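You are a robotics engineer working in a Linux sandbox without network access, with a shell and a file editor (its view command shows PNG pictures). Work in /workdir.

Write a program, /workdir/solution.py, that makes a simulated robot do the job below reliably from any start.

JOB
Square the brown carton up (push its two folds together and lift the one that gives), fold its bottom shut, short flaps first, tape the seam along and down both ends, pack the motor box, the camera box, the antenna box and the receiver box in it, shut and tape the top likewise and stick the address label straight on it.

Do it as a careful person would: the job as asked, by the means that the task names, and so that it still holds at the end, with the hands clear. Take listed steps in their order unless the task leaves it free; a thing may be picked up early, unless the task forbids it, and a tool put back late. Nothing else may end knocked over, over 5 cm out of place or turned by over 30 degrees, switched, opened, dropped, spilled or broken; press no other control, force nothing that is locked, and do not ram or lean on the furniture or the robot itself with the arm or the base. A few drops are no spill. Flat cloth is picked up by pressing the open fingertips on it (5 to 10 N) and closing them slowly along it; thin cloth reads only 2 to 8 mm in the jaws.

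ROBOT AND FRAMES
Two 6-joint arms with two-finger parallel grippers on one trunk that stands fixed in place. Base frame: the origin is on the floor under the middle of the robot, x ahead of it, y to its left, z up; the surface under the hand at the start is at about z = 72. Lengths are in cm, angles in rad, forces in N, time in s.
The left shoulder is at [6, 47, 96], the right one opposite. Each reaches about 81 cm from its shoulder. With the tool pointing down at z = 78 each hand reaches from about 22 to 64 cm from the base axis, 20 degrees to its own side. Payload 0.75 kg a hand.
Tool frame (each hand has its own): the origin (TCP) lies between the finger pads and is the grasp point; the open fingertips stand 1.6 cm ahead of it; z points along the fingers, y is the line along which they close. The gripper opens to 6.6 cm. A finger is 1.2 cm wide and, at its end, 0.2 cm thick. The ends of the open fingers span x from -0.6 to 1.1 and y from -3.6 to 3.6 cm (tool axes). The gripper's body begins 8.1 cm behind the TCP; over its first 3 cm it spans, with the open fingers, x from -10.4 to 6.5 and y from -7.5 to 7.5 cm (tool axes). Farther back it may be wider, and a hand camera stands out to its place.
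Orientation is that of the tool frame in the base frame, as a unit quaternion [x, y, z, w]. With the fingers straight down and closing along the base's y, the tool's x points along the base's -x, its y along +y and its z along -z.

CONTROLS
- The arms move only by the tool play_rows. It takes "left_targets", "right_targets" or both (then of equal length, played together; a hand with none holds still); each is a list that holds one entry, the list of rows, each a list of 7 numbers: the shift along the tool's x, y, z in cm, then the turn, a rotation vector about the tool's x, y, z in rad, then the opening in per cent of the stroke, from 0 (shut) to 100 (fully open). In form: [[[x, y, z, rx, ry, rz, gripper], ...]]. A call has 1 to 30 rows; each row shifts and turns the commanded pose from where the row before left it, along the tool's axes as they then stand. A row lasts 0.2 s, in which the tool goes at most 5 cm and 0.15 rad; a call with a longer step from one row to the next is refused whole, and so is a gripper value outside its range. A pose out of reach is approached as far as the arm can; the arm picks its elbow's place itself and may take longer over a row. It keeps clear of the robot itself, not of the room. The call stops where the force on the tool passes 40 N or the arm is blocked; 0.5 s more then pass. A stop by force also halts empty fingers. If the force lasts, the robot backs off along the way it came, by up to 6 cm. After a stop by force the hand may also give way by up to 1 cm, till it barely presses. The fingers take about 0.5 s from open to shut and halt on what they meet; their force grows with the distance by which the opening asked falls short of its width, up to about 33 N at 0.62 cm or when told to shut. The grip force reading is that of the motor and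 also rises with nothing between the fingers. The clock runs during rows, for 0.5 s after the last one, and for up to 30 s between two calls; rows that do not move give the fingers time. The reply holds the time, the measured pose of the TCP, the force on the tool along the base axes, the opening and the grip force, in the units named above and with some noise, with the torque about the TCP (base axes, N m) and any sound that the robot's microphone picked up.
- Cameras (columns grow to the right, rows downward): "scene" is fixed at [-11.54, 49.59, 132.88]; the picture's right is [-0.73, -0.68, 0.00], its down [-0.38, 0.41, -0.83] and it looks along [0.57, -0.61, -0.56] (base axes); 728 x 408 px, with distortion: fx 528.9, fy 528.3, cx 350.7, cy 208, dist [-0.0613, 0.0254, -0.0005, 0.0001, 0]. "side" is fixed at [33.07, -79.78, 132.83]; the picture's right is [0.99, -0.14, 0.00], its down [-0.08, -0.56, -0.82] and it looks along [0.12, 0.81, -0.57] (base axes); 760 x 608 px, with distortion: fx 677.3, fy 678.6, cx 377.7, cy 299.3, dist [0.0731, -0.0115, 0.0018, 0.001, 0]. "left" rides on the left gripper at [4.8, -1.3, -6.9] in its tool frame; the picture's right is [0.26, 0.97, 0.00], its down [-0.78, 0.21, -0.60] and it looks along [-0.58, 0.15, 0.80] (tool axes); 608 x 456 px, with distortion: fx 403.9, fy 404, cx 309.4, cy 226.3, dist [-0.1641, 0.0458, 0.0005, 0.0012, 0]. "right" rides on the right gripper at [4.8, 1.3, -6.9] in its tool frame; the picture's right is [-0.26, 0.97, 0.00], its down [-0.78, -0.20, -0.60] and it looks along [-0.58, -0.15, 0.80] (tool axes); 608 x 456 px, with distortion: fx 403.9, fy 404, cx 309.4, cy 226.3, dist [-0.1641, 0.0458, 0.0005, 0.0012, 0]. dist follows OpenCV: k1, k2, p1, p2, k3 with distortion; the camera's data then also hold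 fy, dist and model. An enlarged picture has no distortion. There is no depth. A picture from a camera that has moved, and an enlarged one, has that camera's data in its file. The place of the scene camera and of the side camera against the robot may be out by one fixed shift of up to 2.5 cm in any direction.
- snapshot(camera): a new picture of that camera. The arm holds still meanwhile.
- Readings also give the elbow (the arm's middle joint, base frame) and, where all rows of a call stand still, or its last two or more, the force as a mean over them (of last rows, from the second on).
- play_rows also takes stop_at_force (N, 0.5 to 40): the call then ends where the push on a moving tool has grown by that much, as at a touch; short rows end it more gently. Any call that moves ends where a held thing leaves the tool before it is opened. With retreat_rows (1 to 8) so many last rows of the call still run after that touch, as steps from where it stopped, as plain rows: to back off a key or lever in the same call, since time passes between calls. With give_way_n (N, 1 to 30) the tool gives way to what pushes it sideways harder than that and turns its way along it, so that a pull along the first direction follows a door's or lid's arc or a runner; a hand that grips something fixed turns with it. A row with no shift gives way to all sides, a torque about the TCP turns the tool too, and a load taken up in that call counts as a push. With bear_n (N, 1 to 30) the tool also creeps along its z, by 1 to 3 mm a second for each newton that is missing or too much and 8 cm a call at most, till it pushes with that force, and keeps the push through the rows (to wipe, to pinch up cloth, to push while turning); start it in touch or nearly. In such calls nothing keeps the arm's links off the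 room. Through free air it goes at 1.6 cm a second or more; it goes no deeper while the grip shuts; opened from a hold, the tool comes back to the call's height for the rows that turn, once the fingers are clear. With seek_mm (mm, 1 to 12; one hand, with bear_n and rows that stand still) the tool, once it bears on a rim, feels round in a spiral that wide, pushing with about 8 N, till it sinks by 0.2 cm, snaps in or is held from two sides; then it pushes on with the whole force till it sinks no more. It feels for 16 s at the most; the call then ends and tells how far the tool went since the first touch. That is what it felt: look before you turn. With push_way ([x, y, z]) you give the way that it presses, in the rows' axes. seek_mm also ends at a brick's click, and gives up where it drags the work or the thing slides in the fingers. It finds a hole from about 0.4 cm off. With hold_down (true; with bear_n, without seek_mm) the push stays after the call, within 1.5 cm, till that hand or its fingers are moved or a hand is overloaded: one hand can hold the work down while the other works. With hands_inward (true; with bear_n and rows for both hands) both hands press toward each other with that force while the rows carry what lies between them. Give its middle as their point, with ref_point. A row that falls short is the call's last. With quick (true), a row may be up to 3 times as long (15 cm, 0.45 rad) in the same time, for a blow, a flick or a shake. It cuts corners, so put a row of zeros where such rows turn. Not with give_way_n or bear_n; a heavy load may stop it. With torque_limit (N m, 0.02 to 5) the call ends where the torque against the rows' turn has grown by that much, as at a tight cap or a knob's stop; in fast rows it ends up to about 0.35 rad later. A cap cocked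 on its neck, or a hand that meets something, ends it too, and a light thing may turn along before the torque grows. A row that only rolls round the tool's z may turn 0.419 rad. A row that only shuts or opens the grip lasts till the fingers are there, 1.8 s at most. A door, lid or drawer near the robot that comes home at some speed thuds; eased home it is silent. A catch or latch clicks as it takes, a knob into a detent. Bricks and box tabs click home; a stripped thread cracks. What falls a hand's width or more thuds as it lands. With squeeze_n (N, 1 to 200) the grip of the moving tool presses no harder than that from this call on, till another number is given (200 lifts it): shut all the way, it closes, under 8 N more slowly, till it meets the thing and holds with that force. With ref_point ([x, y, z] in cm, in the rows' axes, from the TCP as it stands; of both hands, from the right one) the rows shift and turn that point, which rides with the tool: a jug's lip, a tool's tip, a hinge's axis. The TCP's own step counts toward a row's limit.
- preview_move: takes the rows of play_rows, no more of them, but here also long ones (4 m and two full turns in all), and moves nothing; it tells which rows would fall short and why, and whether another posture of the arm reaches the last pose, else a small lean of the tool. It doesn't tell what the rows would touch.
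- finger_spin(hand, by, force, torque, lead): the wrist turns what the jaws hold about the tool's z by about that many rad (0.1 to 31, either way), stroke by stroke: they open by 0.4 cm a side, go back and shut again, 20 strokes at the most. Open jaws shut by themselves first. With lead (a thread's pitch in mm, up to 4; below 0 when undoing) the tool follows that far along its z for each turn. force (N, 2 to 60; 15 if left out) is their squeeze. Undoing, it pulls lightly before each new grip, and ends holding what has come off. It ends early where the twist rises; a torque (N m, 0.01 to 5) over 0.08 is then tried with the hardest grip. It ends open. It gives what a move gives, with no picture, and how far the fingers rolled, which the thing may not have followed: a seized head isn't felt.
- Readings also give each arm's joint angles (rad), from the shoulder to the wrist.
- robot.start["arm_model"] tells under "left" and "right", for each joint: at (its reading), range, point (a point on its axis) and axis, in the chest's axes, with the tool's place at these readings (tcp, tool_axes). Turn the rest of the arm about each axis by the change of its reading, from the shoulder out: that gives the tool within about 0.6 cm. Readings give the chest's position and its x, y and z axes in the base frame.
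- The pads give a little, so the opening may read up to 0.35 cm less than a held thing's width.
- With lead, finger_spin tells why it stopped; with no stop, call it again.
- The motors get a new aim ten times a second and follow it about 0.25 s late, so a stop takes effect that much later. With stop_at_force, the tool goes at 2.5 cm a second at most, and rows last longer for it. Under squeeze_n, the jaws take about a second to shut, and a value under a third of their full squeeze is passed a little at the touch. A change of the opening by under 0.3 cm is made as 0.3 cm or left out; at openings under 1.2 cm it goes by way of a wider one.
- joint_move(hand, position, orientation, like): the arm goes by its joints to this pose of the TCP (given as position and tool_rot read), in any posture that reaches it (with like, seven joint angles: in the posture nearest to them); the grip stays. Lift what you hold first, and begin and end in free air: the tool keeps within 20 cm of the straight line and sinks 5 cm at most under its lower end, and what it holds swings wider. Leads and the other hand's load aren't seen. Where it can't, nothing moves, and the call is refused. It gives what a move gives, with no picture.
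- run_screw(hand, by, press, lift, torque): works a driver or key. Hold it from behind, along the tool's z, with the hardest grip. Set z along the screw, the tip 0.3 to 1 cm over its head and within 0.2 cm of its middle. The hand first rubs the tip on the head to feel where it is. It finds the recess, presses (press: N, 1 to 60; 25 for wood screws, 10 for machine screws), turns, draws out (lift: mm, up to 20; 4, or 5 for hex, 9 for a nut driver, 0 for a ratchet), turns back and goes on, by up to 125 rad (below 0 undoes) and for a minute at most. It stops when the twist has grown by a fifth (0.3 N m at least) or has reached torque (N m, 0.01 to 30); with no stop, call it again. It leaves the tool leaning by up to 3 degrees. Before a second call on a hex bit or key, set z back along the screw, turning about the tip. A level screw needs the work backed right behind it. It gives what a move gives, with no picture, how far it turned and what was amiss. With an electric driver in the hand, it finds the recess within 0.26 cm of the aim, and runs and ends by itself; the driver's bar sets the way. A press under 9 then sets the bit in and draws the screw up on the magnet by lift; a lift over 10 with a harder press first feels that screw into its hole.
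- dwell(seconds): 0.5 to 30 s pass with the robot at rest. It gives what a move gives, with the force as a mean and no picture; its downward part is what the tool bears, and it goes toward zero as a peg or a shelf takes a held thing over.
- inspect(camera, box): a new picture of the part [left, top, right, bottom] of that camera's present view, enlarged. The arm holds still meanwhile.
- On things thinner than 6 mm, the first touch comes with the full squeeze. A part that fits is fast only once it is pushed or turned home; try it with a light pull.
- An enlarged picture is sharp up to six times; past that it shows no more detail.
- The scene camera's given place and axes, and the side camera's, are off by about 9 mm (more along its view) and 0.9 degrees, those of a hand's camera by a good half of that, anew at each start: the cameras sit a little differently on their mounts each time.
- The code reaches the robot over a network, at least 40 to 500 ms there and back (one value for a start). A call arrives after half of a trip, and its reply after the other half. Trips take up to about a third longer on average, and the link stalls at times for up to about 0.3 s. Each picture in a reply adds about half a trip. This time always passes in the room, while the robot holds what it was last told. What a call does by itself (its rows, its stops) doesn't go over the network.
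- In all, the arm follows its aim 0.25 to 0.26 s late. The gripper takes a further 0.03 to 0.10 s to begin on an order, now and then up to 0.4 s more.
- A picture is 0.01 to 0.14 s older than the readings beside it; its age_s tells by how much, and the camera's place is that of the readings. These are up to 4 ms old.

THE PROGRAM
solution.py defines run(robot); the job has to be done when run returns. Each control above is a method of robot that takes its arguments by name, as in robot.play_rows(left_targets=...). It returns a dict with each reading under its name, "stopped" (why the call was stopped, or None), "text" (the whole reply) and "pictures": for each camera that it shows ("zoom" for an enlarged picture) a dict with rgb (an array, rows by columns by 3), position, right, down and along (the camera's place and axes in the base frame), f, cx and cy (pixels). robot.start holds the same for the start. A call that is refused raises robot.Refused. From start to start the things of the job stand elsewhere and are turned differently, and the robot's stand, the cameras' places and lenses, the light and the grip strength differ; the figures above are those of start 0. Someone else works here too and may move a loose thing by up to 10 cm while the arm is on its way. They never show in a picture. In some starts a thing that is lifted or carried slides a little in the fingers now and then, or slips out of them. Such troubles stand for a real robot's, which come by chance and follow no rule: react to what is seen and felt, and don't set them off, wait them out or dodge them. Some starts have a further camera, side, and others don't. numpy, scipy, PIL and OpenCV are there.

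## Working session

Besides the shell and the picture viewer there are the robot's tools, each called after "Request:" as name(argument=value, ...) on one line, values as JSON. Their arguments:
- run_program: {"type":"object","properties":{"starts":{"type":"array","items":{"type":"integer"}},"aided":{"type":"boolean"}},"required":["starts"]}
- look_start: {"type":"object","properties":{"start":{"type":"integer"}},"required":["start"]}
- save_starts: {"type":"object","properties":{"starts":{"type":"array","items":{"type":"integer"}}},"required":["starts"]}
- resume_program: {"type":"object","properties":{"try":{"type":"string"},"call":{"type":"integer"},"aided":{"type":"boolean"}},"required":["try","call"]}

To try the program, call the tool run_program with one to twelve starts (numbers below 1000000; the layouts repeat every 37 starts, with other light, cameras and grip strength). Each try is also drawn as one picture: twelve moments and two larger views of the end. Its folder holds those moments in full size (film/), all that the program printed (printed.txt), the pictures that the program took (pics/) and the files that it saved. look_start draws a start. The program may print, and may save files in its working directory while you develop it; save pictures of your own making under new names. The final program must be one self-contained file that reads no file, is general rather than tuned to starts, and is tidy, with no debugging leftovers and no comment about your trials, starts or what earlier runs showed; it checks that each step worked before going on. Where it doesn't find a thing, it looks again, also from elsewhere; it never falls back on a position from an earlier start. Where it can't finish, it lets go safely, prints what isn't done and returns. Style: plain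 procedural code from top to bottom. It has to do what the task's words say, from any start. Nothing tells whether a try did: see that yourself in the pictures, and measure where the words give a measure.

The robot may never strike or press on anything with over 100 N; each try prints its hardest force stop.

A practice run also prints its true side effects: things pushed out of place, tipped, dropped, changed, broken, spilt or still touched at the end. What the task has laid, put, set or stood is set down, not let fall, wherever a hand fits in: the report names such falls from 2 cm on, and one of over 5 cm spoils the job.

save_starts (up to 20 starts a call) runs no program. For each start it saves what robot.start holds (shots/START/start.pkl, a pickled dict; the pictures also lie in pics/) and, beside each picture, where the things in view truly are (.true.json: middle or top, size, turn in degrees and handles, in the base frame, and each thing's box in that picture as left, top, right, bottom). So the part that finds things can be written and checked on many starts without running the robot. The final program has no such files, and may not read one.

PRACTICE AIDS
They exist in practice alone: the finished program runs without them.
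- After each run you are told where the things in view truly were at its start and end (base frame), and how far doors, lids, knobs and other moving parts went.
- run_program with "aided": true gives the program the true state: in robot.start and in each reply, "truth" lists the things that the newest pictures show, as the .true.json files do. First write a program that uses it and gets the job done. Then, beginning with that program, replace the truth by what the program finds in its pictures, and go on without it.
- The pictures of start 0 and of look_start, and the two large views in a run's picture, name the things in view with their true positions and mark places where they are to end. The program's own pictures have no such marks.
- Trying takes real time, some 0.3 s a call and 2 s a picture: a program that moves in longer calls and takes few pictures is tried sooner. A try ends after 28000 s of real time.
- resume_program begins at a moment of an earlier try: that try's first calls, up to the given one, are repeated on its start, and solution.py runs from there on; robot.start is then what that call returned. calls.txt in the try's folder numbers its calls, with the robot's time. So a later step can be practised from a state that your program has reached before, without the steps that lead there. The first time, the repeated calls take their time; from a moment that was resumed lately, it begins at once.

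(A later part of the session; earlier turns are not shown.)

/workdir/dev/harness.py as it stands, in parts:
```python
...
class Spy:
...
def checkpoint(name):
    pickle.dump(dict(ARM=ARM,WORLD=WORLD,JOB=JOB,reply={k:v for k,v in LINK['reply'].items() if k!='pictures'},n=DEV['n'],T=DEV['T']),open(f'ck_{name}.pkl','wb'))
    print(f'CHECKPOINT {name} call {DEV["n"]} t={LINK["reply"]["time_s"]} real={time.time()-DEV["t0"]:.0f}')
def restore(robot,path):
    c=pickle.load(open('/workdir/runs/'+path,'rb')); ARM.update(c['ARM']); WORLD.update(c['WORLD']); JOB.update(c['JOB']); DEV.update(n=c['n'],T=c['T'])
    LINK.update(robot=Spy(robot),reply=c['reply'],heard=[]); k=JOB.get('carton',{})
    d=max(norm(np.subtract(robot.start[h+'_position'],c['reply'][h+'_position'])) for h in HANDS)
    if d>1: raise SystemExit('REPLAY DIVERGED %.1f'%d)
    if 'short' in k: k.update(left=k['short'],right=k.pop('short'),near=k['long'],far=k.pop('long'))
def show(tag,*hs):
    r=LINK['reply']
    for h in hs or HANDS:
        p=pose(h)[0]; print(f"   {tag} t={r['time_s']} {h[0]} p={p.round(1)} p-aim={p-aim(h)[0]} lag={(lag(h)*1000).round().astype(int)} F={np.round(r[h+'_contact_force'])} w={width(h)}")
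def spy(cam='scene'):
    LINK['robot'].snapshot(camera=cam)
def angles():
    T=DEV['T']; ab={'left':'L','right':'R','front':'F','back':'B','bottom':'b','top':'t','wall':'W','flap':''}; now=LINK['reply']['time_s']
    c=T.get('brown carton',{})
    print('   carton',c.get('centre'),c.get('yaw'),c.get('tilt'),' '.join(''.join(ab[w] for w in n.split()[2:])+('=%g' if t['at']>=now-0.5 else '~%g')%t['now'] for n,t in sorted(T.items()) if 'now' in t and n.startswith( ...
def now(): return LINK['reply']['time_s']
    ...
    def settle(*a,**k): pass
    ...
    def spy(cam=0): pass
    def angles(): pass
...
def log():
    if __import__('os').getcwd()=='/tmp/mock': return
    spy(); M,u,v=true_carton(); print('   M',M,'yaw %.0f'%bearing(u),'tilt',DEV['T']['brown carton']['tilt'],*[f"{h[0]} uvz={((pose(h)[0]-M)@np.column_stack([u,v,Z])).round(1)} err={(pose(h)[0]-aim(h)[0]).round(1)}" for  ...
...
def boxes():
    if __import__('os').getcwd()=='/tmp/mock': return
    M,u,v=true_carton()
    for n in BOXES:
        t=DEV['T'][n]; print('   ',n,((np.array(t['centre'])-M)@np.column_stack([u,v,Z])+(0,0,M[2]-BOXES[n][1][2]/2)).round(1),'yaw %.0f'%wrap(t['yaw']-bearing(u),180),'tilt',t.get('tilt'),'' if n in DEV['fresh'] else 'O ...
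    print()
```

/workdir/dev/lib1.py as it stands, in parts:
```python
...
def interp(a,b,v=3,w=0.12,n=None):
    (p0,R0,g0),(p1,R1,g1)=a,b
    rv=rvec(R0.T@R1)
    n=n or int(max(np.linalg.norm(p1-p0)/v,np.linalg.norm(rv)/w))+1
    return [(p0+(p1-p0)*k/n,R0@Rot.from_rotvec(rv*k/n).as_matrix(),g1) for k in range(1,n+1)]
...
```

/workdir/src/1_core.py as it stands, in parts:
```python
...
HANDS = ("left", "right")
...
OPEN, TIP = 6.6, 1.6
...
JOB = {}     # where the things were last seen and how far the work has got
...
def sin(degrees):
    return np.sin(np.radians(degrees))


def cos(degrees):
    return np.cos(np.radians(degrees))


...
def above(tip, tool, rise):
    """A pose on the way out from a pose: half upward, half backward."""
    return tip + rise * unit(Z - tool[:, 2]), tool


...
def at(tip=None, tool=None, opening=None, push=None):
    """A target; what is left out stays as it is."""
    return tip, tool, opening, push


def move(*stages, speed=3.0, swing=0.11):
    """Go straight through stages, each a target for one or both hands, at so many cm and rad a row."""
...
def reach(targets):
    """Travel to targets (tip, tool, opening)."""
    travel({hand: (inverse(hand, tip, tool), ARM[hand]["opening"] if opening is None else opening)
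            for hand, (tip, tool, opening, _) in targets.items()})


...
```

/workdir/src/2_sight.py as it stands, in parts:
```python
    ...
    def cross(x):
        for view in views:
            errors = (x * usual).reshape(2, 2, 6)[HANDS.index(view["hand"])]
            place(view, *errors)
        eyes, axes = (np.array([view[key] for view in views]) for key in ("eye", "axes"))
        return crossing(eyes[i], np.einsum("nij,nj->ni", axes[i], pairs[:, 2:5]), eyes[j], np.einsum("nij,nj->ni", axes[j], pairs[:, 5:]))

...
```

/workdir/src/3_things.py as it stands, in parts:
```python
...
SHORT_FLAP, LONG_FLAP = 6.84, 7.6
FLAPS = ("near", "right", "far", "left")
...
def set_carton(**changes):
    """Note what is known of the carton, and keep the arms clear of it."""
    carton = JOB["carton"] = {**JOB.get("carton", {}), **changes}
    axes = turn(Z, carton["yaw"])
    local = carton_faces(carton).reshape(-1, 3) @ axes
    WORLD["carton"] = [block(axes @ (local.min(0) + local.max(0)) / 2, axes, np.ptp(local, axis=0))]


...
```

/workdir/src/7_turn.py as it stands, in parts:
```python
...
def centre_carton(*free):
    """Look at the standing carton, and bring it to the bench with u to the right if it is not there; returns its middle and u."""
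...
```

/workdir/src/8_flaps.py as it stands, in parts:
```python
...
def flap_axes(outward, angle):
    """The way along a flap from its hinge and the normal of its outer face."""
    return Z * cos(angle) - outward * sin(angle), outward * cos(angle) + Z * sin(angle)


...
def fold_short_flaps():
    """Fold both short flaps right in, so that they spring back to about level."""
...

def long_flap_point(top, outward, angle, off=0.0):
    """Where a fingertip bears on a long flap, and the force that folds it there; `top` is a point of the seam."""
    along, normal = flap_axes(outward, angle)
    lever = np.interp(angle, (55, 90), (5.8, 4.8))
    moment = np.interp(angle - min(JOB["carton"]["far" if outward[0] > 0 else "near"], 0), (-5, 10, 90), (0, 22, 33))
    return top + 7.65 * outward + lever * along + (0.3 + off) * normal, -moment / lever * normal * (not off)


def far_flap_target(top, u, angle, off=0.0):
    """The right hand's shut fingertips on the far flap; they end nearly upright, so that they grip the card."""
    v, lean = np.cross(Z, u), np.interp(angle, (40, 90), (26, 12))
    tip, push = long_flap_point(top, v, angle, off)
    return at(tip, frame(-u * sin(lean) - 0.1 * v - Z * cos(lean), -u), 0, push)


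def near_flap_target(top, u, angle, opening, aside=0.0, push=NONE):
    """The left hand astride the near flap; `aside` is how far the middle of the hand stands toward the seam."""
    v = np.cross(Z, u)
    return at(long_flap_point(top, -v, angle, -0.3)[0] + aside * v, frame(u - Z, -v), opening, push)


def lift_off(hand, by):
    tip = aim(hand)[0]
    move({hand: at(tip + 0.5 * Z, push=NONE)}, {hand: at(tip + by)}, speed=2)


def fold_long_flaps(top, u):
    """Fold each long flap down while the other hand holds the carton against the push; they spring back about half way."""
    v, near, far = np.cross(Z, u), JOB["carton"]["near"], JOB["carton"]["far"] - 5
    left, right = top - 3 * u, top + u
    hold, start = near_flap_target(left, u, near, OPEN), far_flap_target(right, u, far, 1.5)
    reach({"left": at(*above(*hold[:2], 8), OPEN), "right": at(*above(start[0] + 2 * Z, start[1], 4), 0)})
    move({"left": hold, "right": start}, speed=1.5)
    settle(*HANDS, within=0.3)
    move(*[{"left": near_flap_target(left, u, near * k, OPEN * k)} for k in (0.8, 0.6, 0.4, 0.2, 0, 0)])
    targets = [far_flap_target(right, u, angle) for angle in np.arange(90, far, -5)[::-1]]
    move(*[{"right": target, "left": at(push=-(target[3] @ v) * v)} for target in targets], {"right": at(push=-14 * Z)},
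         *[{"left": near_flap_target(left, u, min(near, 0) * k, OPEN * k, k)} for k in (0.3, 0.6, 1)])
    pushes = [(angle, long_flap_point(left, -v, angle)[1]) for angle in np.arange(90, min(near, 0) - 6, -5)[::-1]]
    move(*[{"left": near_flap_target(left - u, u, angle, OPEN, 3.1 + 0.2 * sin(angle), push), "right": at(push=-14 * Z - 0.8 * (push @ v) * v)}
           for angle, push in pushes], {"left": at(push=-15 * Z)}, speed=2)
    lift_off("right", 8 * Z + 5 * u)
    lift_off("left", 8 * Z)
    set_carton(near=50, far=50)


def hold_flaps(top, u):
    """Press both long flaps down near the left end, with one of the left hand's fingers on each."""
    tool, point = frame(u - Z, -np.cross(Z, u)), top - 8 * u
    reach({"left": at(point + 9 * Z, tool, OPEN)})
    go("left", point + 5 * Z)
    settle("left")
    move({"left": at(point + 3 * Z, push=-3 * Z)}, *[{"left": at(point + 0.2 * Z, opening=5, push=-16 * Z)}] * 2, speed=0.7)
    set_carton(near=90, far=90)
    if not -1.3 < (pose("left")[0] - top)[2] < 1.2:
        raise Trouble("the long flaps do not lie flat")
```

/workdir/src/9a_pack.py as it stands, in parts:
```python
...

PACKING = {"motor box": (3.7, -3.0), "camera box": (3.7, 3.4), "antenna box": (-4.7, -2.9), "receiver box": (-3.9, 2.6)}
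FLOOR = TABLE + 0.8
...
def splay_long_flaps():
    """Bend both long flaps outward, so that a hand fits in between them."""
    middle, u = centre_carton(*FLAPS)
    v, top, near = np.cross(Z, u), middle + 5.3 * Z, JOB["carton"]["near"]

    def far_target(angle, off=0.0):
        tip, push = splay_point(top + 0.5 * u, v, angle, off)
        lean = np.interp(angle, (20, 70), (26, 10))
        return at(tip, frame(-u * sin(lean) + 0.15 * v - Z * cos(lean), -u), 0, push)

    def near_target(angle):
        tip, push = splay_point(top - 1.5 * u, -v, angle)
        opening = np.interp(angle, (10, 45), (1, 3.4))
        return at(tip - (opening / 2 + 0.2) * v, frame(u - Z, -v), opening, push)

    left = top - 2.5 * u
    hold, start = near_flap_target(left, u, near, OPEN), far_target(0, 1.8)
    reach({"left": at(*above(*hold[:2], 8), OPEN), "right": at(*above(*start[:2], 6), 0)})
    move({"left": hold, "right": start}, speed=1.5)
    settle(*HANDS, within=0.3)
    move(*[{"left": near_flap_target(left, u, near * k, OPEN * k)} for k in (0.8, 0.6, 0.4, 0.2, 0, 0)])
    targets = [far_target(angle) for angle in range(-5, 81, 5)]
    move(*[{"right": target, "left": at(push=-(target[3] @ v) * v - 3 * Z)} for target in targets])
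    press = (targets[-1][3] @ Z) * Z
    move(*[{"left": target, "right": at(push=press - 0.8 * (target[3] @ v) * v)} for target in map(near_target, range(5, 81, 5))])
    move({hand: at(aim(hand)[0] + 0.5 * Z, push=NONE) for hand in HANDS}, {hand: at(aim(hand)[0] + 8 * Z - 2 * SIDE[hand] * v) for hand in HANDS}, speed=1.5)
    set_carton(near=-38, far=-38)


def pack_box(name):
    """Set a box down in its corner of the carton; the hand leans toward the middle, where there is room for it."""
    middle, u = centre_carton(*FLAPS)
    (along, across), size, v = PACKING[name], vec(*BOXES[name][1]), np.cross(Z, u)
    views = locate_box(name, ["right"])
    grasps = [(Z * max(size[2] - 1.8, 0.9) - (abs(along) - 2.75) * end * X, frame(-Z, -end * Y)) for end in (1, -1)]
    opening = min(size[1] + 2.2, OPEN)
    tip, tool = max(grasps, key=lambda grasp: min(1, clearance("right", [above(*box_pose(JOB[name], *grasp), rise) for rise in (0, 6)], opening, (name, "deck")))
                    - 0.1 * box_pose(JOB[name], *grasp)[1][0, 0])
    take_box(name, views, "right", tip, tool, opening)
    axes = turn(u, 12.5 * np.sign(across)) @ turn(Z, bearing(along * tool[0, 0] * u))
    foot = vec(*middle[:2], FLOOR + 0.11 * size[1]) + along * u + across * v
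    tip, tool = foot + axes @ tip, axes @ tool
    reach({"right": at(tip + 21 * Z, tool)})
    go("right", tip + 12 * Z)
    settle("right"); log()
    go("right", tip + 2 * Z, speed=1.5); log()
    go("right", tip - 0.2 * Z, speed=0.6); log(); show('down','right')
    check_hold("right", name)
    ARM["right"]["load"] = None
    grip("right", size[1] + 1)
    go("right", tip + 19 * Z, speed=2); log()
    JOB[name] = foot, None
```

View /workdir/v/a.jpg

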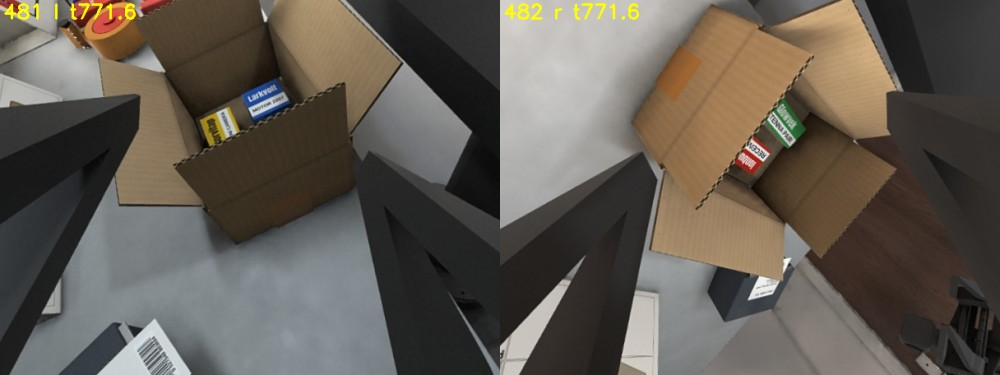

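```bash
cd /workdir && python3 - <<'E'
s=open('src/9a_pack.py').read()
s=s.replace('"motor box": (3.7, -3.0)','"motor box": (3.7, -3.5)').replace('"antenna box": (-4.7, -2.9)','"antenna box": (-4.7, -3.4)')
s=s.replace('settle("right"); log()','settle("right")').replace("speed=1.5); log()","speed=1.5)").replace("; log(); show('down','right')","").replace("speed=2); log()","speed=2)")
open('src/9a_pack.py','w').write(s)
s=open('src/8_flaps.py').read()
a=s.index("def long_flap_point"); b=s.index("def far_flap_target")
s=s[:a]+'''def long_flap_point(top, outward, angle, off=0.0):
    """Where a fingertip bears on a long flap, and the force that folds it there; `top` is a point of the seam."""
    along, normal = flap_axes(outward, angle)
    lever = np.interp(angle, (55, 90), (5.8, 4.8))
    start = min(JOB["carton"]["far" if outward[0] > 0 else "near"], 0)
    moment = np.interp(angle, (start - 5, start / 2 + 10, 90), (0, 22, 33)) * (off <= 0)
    if angle < 0:
        return top + (7.95 + off) * outward + LONG_FLAP * along - 1.8 * Z, -moment / (LONG_FLAP * cos(angle) - 1) * outward
    return top + 7.65 * outward + lever * along + (0.3 + off) * normal, -moment / lever * normal


'''+s[b:]
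a=s.index("def fold_long_flaps"); b=s.index("def hold_flaps")
s=s[:a]+'''def fold_long_flaps(top, u):
    """Fold each long flap down while the other hand holds the carton against the push; they spring back about half way."""
    v, near, far = np.cross(Z, u), JOB["carton"]["near"], min(JOB["carton"]["far"], 0) - 5
    left, right = top - 3 * u, top + u
    hold, start = near_flap_target(left, u, near, OPEN), far_flap_target(right, u, far, 2)
    reach({"left": at(*above(*hold[:2], 8), OPEN), "right": at(*above(start[0] + 3 * Z, start[1], 4), 0)})
    move({"left": hold, "right": start}, speed=1.5)
    settle(*HANDS, within=0.3); log(); angles()
    targets = [(k, far_flap_target(right, u, far * k)) for k in np.linspace(1, 0, 11)]
    move(*[{"right": target, "left": near_flap_target(left, u, near * k, OPEN * max(0, 1.25 * k - 0.25), 0, -target[3])} for k, target in targets]); log(); angles()
    targets = [far_flap_target(right, u, angle) for angle in range(0, 91, 5)]
    for i in range(0,19,5): move(*[{"right": target, "left": at(push=-(target[3] @ v) * v)} for target in targets[i:i+5]]); log(); angles()
    move({"right": at(push=-14 * Z)}, *[{"left": near_flap_target(left, u, 0, OPEN * k, 3 * k)} for k in (0.3, 0.6, 1)]); log(); angles()
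    pushes = [(angle, long_flap_point(left, -v, angle)[1]) for angle in range(0, 91, 5)]
    for i in range(0,19,5): move(*[{"left": near_flap_target(left - u, u, angle, OPEN, 3.1 + 0.2 * sin(angle), push), "right": at(push=-14 * Z - 0.8 * (push @ v) * v)}
           for angle, push in pushes[i:i+5]], speed=2); log(); angles()
    move({"left": at(push=-15 * Z)})
    lift_off("right", 8 * Z + 5 * u)
    lift_off("left", 8 * Z)
    set_carton(near=50, far=50)


'''+s[b:]
open('src/8_flaps.py','w').write(s)
s=open('dev/harness.py').read()
s=s.replace("for n,t in sorted(T.items()) if 'now' in t and n.startswith('brown')))","for n,t in sorted(T.items()) if 'now' in t and n.startswith('brown') and ('top' if JOB['carton']['under'] else 'bottom') in n))")
open('dev/harness.py','w').write(s)
E
cat > dev/m6.py <<'E'
def main(robot):
    restore(robot,'094_start0/ck_packed.pkl'); fold_short_flaps(); spy(); spy('left'); angles(); boxes(); checkpoint('shorts2')
    middle,u=centre_carton(*FLAPS); top=middle+5.5*Z; fold_long_flaps(top,u); spy(); angles(); checkpoint('creased2')
    middle,u=centre_carton(*FLAPS); top=middle+5.5*Z; hold_flaps(top,u); log(); angles(); checkpoint('held2')
E
dev/mk dev/m6.py && python3 dev/mock.py 0 094_start0/ck_packed.pkl | tail -20
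```

```text
05:41:42
CHECKPOINT shorts2 call 486 t=790.6 real=0
CHECKPOINT creased2 call 502 t=827.4 real=1
CHECKPOINT held2 call 506 t=837.6 real=1
END t 837.6 calls 506 real 1
MOCK OK 27 calls 837.6 s
```

```bash
cd /workdir && ls && wc -l src/*.py && cat dev/m6.py && cat src/1_core.py
```

```text
bak
dev
pics
runs
shots
solution.py
src
start0
v
  502 src/1_core.py
  257 src/2_sight.py
  166 src/3_things.py
   74 src/4_find.py
  134 src/5_boxes.py
  195 src/6_square.py
  117 src/7_turn.py
   98 src/8_flaps.py
  120 src/9_tape.py
   67 src/9a_pack.py
 1730 total
def main(robot):
    restore(robot,'094_start0/ck_packed.pkl'); fold_short_flaps(); spy(); spy('left'); angles(); boxes(); checkpoint('shorts2')
    middle,u=centre_carton(*FLAPS); top=middle+5.5*Z; fold_long_flaps(top,u); spy(); angles(); checkpoint('creased2')
    middle,u=centre_carton(*FLAPS); top=middle+5.5*Z; hold_flaps(top,u); log(); angles(); checkpoint('held2')
"""Put up a flat carton, tape its bottom, pack four boxes, tape its top and label it.

Lengths are in cm and forces in N. A hand's pose is (place of the fingertips, tool axes as columns).
On the carton, u runs along the seam toward the right hand and v across it, away from the robot.
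"""
import itertools
import re
from functools import partial

import cv2
import numpy as np
from scipy.optimize import least_squares, minimize
from scipy.spatial import cKDTree
from scipy.spatial.transform import Rotation

HANDS = ("left", "right")
OTHER = {"left": "right", "right": "left"}
SIDE = {"left": -1.0, "right": 1.0}
X, Y, Z = np.eye(3)
NONE = np.zeros(3)

TABLE = 72.0
DECK, DECK_FRONT = 83.3, 20.0
OPEN, TIP = 6.6, 1.6
UPPER_ARM, FOREARM, HAND_LENGTH, KINK = 30.58, 30.0, 21.58, 0.1962
LOWEST = np.array([-1.5, -1.815, 0.035, -3.054, -1.833, -3.054])
HIGHEST = np.array([1.8, 1.222, 3.107, 3.054, 2.199, 3.054])
STIFFNESS = np.array([66, 250, 290, 25, 100, 5]) * 100.0
FRICTION = np.array([0.0015, 0.0115, 0.0095, 0.004, 0.005, 0.003])
FLANGE = np.array([[0.0, 0, 1], [0, 1, 0], [-1, 0, 0]])
REST = np.array([0.25, -0.35, 1.9, 0.0, 1.3, 0.25])

LINK = {}    # the robot and its last reply
ARM = {}     # for each hand: its aim, its calibration and what it holds
WORLD = {}   # for each thing: the blocks (middle, axes, half sizes) that the arms keep clear of
JOB = {}     # where the things were last seen and how far the work has got


class Trouble(Exception):
    """A step did not go as planned."""


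# ---------------------------------------------------------------- geometry

def vec(*values):
    return np.array(values, float)


def unit(v):
    return v / np.linalg.norm(v)


def norm(v):
    return float(np.linalg.norm(v))


def sin(degrees):
    return np.sin(np.radians(degrees))


def cos(degrees):
    return np.cos(np.radians(degrees))


def heading(degrees):
    return vec(cos(degrees), sin(degrees), 0)


def bearing(v):
    return float(np.degrees(np.arctan2(v[1], v[0])))


def wrap(degrees, period=360):
    return (degrees + period / 2) % period - period / 2


def turn(axis, degrees):
    return cv2.Rodrigues(unit(axis) * np.radians(degrees))[0]


def turn_of(axes):
    return Rotation.from_matrix(axes).as_rotvec()


def frame(along, closing):
    """Tool axes with the fingers pointing `along` and closing about the way of `closing`."""
    z = unit(along)
    y = unit(closing - z * (closing @ z))
    return np.column_stack([np.cross(y, z), y, z])


def block(middle, axes, size):
    return np.asarray(middle, float), axes, np.asarray(size, float) / 2


def corners(part):
    middle, axes, half = part
    return middle + (np.array(list(itertools.product((-1, 1), repeat=3))) * half) @ axes.T


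def skin(low, high, step=1.3):
    """Points on the faces of an upright block."""
    lines = [np.linspace(a, b, int((b - a) / step) + 2) for a, b in zip(low, high)]
    points = np.stack(np.meshgrid(*lines), -1).reshape(-1, 3)
    return points[(np.isclose(points, low) | np.isclose(points, high)).any(1)]


def distance(points, part):
    middle, axes, half = part
    beyond = np.abs((points - middle) @ axes) - half
    return np.linalg.norm(np.maximum(beyond, 0), axis=-1) + np.minimum(beyond.max(-1), 0)


# ---------------------------------------------------------------- the arms

def shoulder(hand):
    return vec(6, -47 * SIDE[hand], 96)


def about(axis, angle):
    return cv2.Rodrigues(axis * angle)[0]


def chain(hand, q):
    """The fingertips, the tool's axes, and a point and the axis of each joint."""
    s, base = SIDE[hand], shoulder(hand)
    waist = about(Z, s * q[0])
    elbow = base + waist @ about(Y, q[1] + KINK) @ Z * UPPER_ARM
    forearm = waist @ about(Y, q[1] + q[2] - np.pi / 2)
    wrist = elbow + FOREARM * forearm[:, 0]
    rolled = forearm @ about(X, s * q[3])
    flange = rolled @ about(Y, q[4]) @ about(X, s * q[5])
    points = np.array([base, base, elbow, wrist, wrist, wrist])
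    axes = np.array([s * Z, waist[:, 1], waist[:, 1], s * forearm[:, 0], rolled[:, 1], s * flange[:, 0]])
    return wrist + HAND_LENGTH * flange[:, 0], flange @ FLANGE, points, axes


def forward(hand, q):
    return chain(hand, q)[:2]


def levers(hand, q, point=NONE):
    """How a point of the tool moves and how the tool turns with each joint."""
    tip, tool, points, axes = chain(hand, q)
    return np.cross(axes, tip + tool @ point - points).T, axes.T


def inverse(hand, tip, tool, near=None):
    """Joint angles for a pose, or None where it lies out of reach or past a joint's limit."""
    s = SIDE[hand]
    wrist = tip - HAND_LENGTH * tool[:, 2] - shoulder(hand)
    reach, radius = norm(wrist), np.hypot(wrist[0], wrist[1])
    if not 10 < reach < UPPER_ARM + FOREARM - 0.4:
        return None
    waist = np.arctan2(wrist[1], wrist[0])
    lift = np.arctan2(radius, wrist[2]) - np.arccos((UPPER_ARM**2 + reach**2 - FOREARM**2) / (2 * UPPER_ARM * reach))
    dip = np.arctan2(UPPER_ARM * np.cos(lift) - wrist[2], radius - UPPER_ARM * np.sin(lift))
    m = (about(Z, waist) @ about(Y, dip)).T @ tool @ FLANGE.T
    q = vec(s * waist, lift - KINK, dip - lift + KINK + np.pi / 2, s * np.arctan2(m[1, 0], -m[2, 0]),
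            np.arccos(np.clip(m[0, 0], -1, 1)), s * np.arctan2(m[0, 1], m[0, 2]))
    jumps = near is not None and np.abs(q - near).max() > 1.2
    return None if jumps or (q < LOWEST + 0.05).any() or (q > HIGHEST - 0.05).any() else q


def ease(hand, q):
    """How far a posture stays from the limits of reach, of the joints and of a straight wrist."""
    stretch = UPPER_ARM + FOREARM - norm(chain(hand, q)[2][3] - shoulder(hand))
    return min((q - LOWEST).min(), (HIGHEST - q).min(), q[4] - 0.1, stretch / 10)


def effort(q0, q1):
    return norm((q1 - q0) * (1, 1, 1, 0.4, 0.4, 0.25))


def read_pose(hand):
    reply = LINK["reply"]
    tool = Rotation.from_quat(reply[hand + "_tool_rot"]).as_matrix()
    return np.array(reply[hand + "_position"]) + TIP * tool[:, 2], tool


def read_joints(hand):
    return np.array(LINK["reply"][hand + "_joint angles"])[[0, 1, 3, 4, 5, 6]]


def joints(hand):
    return read_joints(hand) + ARM[hand]["offset"]


def pose(hand):
    return forward(hand, joints(hand))


def aim(hand):
    return forward(hand, ARM[hand]["q"])


def width(hand):
    return LINK["reply"][hand + "_width"]


def lag(hand):
    return ARM[hand]["q"] - joints(hand)


def busy(hand):
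    return ARM[hand]["load"] is not None or ARM[hand]["push"].any()


def connect(robot):
    LINK.update(robot=robot, reply=robot.start, heard=[])
    WORLD["table"] = [block((0, 0, TABLE - 20), np.eye(3), (400, 400, 40))]
    WORLD["deck"] = [block((DECK_FRONT - 25, 0, DECK - 10), np.eye(3), (50, 130, 20))]
    for hand in HANDS:
        ARM[hand] = dict(offset=np.zeros(6), mount=np.zeros(6), bias=np.zeros(6), friction=FRICTION.copy(), trails=[],
                         opening=min(width(hand), OPEN), load=None, point=NONE)
        anchor(hand)


def anchor(hand):
    """After a stop the robot takes the measured pose for its aim; follow suit."""
    ARM[hand].update(sent=read_pose(hand), q=joints(hand), way=np.zeros(6), trim=np.zeros(6), push=NONE)


# ---------------------------------------------------------------- keeping clear

def hand_shape(hand, opening):
    """The convex parts of a hand as points in the tool's axes, from the fingertips."""
    fingers = [np.array([(x * min(0.55 + 0.33 * d, 2.9), s * (opening / 2 + y), -d)
                         for d in np.arange(0, 9.4, 0.77) for x in (-1, 0, 1) for y in (0.05 * d, min(0.2 + 0.4 * d, 2.55))])
               for s in (-1, 1)]
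    lens = 1.3 * SIDE[hand]
    return fingers + [skin((-2, -7.5, -11.9), (2, 7.5, -9.3), 1.6), skin((3.5, lens - 1.2, -10.6), (6.5, lens + 1.2, -8.9)),
                      skin((-12, -2.3, -15.6), (-6.5, 2.3, -10.9), 1.9), skin((-4.3, -3, -23), (2, 3, -11), 2.5)]


SHAPES = {}
LIMB = skin((-2.5, -2.8, -3), (2.5, 2.8, 30), 3)


def body(hand, q, opening):
    """The convex parts of an arm, with what it holds, as points in the base frame."""
    key = hand, round(opening * 4) / 4
    if key not in SHAPES:
        SHAPES[key] = hand_shape(*key)
    tip, tool, points, axes = chain(hand, q)
    load = ARM[hand]["load"]
    parts = [tip + part @ tool.T for part in SHAPES[key]] + [points[2] + LIMB @ frame(points[3] - points[2], axes[1]).T]
    return parts if load is None else parts + [tip + load @ tool.T]


def gap(points, but=()):
    """The least distance from points to the table, the robot's deck and the things, but for those named."""
    parts = [part for name, parts in WORLD.items() if name not in but for part in parts]
    return min(distance(points, part).min() for part in parts)


def room(hand, q, opening, but=()):
    return gap(np.vstack(body(hand, q, opening)), but)


def above(tip, tool, rise):
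    """A pose on the way out from a pose: half upward, half backward."""
    return tip + rise * unit(Z - tool[:, 2]), tool


def clearance(hand, poses, opening, but):
    """The least room that a hand has in some poses; far below zero where it cannot take one of them."""
    qs = [inverse(hand, tip, tool) for tip, tool in poses]
    if any(q is None or ease(hand, q) < 0.06 for q in qs) or np.abs(np.diff(qs, axis=0)).max(initial=0) > 1:
        return -99.0
    if min(part[:, 2].min() for part in body(hand, qs[0], opening)[2:]) < TABLE + 0.7:
        return -99.0
    return min(room(hand, q, opening, (*but, "table")) for q in qs)


def apart(qs, openings):
    left, right = (np.vstack(body(hand, qs[hand], openings[hand])) for hand in HANDS)
    return min(cKDTree(left).query(right, distance_upper_bound=9)[0].min(), 9)


def between(hand, q0, q1, step=4.4, swing=0.13):
    """Postures on the way from q0 to q1, with no more than one row between any two."""
    count = 1
    while True:
        qs = [q0 + (q1 - q0) * k / count for k in range(count + 1)]
        poses = [forward(hand, q) for q in qs]
        worst = max(max(norm(a[0] - b[0]) / step, norm(a[1] - b[1]) / 1.414 / swing) for a, b in zip(poses, poses[1:]))
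        if worst <= 1:
            return qs[1:]
        count = int(count * worst) + 1


def detours(hand, q):
    """Postures that lie above a posture, or back from it."""
    tip, tool = forward(hand, q)
    home = unit((shoulder(hand) - tip) * (1, 1, 0))
    shifts = [7 * Z, 5 * Z - 6 * tool[:, 2], 14 * Z, 12 * Z + 10 * home, 22 * Z + 8 * home]
    found = [inverse(hand, tip + shift, tool, q) for shift in shifts]
    return [q] + [other for other in found if other is not None]


def route(hand, goal, opening, around=None):
    """A free way from the present aim to a posture; `around` is where the other arm stands, if it counts."""
    start, other = ARM[hand]["q"], OTHER[hand]
    wide = max(opening, ARM[hand]["opening"])

    def clearance(q):
        gap = 9 if around is None else apart({hand: q, other: around[0]}, {hand: wide, other: around[1]})
        return min(room(hand, q, wide), gap - 1)

    ends = [(forward(hand, q)[0], clearance(q) - 0.4) for q in (start, goal)]
    legs = {}

    def free(q):
        tip = forward(hand, q)[0]
        return clearance(q) >= min([2.2] + [gap + 0.2 * norm(tip - place) for place, gap in ends])

    def leg(a, b):
        key = a.tobytes(), b.tobytes()
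        if key not in legs:
            qs = between(hand, a, b) if norm(a - b) > 1e-6 else []
            legs[key] = qs if all(free(q) for q in qs[1::2] + qs[::2]) else None
        return legs[key]

    ways = []
    for a, b in itertools.product(detours(hand, start), detours(hand, goal)):
        high = (a + b) / 2 - vec(0, 0.45, 0.1, 0, 0, 0)
        ways += [[start, a, b, goal], [start, a, high, b, goal], [start, a, REST, b, goal]]
    for way in sorted(ways, key=lambda way: sum(map(effort, way, way[1:]))):
        if all(leg(a, b) is not None for a, b in zip(way, way[1:])):
            return [q for a, b in zip(way, way[1:]) for q in leg(a, b)] or [goal]
    return None


# ---------------------------------------------------------------- moving

def row(hand, q, opening, push):
    """The next row of play_rows, led ahead by the joints' friction and by the force that is wanted."""
    arm = ARM[hand]
    arm["way"] = np.clip(arm["way"] + (q - arm["q"]) / 0.002, -1, 1)
    lead = arm["bias"] + arm["trim"] + arm["friction"] * arm["way"] + levers(hand, q, arm["point"])[0].T @ push / STIFFNESS
    tip, tool = forward(hand, q - arm["offset"] + lead)
    was_tip, was_tool = arm["sent"]
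    shift = was_tool.T @ (tip - TIP * tool[:, 2] - was_tip + TIP * was_tool[:, 2])
    swing = turn_of(was_tool.T @ tool)
    share = min(1, 4.95 / max(norm(shift), 1e-6), 0.149 / max(norm(swing), 1e-6))
    tool = was_tool @ cv2.Rodrigues(share * swing)[0]
    tip = was_tip - TIP * was_tool[:, 2] + was_tool @ shift * share + TIP * tool[:, 2]
    arm.update(q=q, opening=opening, push=push, sent=(tip, tool))
    return [float(x) for x in (*share * shift, *share * swing, np.clip(opening / OPEN, 0, 1) * 100)]


def play(tracks):
    """Play lists of (joint angles, opening, force) for one or both hands."""
    count = max(len(track) for track in tracks.values())
    tracks = {hand: tracks.get(hand) or [(ARM[hand]["q"], ARM[hand]["opening"], ARM[hand]["push"])] for hand in HANDS}
    done = repeats = 0
    while done < count:
        steps = range(done, min(done + 30, count))
        rows = {hand + "_targets": [[row(hand, *track[min(k, len(track) - 1)]) for k in steps]] for hand, track in tracks.items()}
        reply = LINK["reply"] = LINK["robot"].play_rows(**rows)
        LINK["heard"] += [line for line in reply["text"].split("\n") if line.startswith("heard")]
        short = [hand for hand in HANDS if any(key.startswith(hand + " hand out of reach") for key in reply)]
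        for hand in HANDS if reply["stopped"] else short:
            anchor(hand)
        if short:
            raise Trouble(f"the {short[0]} hand fell short of its way")
        if not reply["stopped"]:
            done += len(steps)
            continue
        carrying = any(ARM[hand]["load"] is not None and hand in reply["stopped"] for hand in HANDS)
        at = re.search(r"row (\d+)", reply["stopped"])
        repeats += 1
        if "held thing" not in reply["stopped"] or carrying or not at or repeats > 5:
            raise Trouble(reply["stopped"])
        done += int(at[1]) - 1


def straight(hand, q, targets, counts):
    """Rows along straight lines through targets (tip, tool, opening, force), or None where one is out of reach."""
    track = []
    for (tip0, tool0, _, push0), (tip1, tool1, opening, push1), count in zip(targets, targets[1:], counts):
        swing = turn_of(tool0.T @ tool1)
        for k in np.arange(1, count + 1) / count:
            q = inverse(hand, tip0 + (tip1 - tip0) * k, tool0 @ cv2.Rodrigues(swing * k)[0], q)
            if q is None:
                return None
            track.append((q, opening, push0 + (push1 - push0) * k))
    return track


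def at(tip=None, tool=None, opening=None, push=None):
    """A target; what is left out stays as it is."""
    return tip, tool, opening, push


def move(*stages, speed=3.0, swing=0.11):
    """Go straight through stages, each a target for one or both hands, at so many cm and rad a row."""
    hands = [hand for hand in HANDS if any(hand in stage for stage in stages)]
    targets = {hand: [(*aim(hand), ARM[hand]["opening"], ARM[hand]["push"])] for hand in hands}
    counts = []
    for stage in stages:
        most = 0
        for hand in hands:
            old = targets[hand][-1]
            new = tuple(was if wanted is None else wanted for was, wanted in zip(old, stage.get(hand, at())))
            targets[hand].append(new)
            most = max(most, norm(new[0] - old[0]) / speed, norm(turn_of(old[1].T @ new[1])) / swing, norm(new[3] - old[3]) / 3)
        counts.append(int(most) + 1)
    tracks = {hand: straight(hand, ARM[hand]["q"], targets[hand], counts) for hand in hands}
    if any(track is None for track in tracks.values()):
        raise Trouble("a straight move leaves the arm's reach")
    play(tracks)


def go(hand, *target, speed=3.0, swing=0.11, **named):
    move({hand: at(*target, **named)}, speed=speed, swing=swing)


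def shift(hand, by, **named):
    go(hand, aim(hand)[0] + by, **named)


def grip(hand, opening, rows=3):
    move(*[{hand: at(opening=opening)}] * rows)


def learn(hand):
    """Update the model of how far each joint trails its command, from a move in free air."""
    arm = ARM[hand]
    trail = lag(hand) + arm["bias"] + arm["friction"] * arm["way"]
    arm["trails"] = arm["trails"][-39:] + [(arm["way"].copy(), trail)]
    ways, trails = (np.array(column) for column in zip(*arm["trails"]))
    for j in range(6):
        good = (np.abs(ways[:, j]) > 0.99) & (np.abs(trails[:, j]) < 0.06)
        terms = np.vstack([np.column_stack([np.ones(good.sum()), ways[good, j]]), 0.8 * np.eye(2)])
        bias, friction = np.linalg.lstsq(terms, np.r_[trails[good, j], 0, 0.8 * FRICTION[j]], rcond=None)[0]
        arm["bias"][j], arm["friction"][j] = bias, max(friction, 0.4 * FRICTION[j])


def travel(goals):
    """Bring hands through free air to postures; goals maps a hand to (joint angles, opening)."""
    if any(q is None for q, _ in goals.values()):
        raise Trouble("a pose is out of reach")
    now = {hand: (ARM[hand]["q"], ARM[hand]["opening"]) for hand in HANDS}
    plans = []
    if len(goals) == 2:
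        ways = {hand: route(hand, *goals[hand]) for hand in HANDS}
        if all(ways.values()):
            need = min([3.5] + [apart(*({hand: end[hand][i] for hand in HANDS} for i in (0, 1))) - 0.5 for end in (now, goals)])
            openings = {hand: goals[hand][1] for hand in HANDS}
            steps = range(max(len(way) for way in ways.values()))
            if all(apart({hand: way[min(k, len(way) - 1)] for hand, way in ways.items()}, openings) >= need for k in steps):
                plans = [ways]
    for order in itertools.permutations(goals):
        if not plans:
            places = dict(now)
            for hand in order:
                plans.append({hand: route(hand, *goals[hand], places[OTHER[hand]])})
                places[hand] = goals[hand]
            plans = plans if all(way for plan in plans for way in plan.values()) else []
    if not plans:
        raise Trouble("no free way for the arms")
    for ways in plans:
        tracks = {}
        for hand, way in ways.items():
            ARM[hand]["trim"] = np.zeros(6)
            before = way[-2] if len(way) > 1 else ARM[hand]["q"]
            tracks[hand] = [(q, goals[hand][1], NONE) for q in way[:-1] + [0.3 * before + 0.7 * way[-1], way[-1]]]
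        play(tracks)
        for hand in ways:
            if norm(pose(hand)[0] - aim(hand)[0]) > 4:
                anchor(hand)
                raise Trouble(f"the {hand} hand did not get where it was sent")
            if ARM[hand]["load"] is None:
                learn(hand)


def reach(targets):
    """Travel to targets (tip, tool, opening)."""
    travel({hand: (inverse(hand, tip, tool), ARM[hand]["opening"] if opening is None else opening)
            for hand, (tip, tool, opening, _) in targets.items()})


def settle(*hands, within=0.2):
    """In free air, trim the commands till the hands stand where they are meant to."""
    for _ in range(3):
        tracks = {}
        for hand in hands:
            arm, error = ARM[hand], lag(hand)
            reaches = levers(hand, arm["q"], arm["point"])[0]
            if norm(reaches @ error) > within or np.abs(error).max() > 0.025:
                matters = (np.linalg.norm(reaches, axis=0) * np.abs(error) > within / 3) | (np.abs(error) > 0.012)
                arm["trim"] = np.clip(arm["trim"] + 0.85 * error * matters, -0.07, 0.07)
                back = matters & (error * arm["way"] < 0)
                arm["way"] = np.where(back, 0.6 * np.sign(error), arm["way"])
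                tracks[hand] = [(arm["q"], arm["opening"], arm["push"])]
        if not tracks:
            return
        play(tracks)
```

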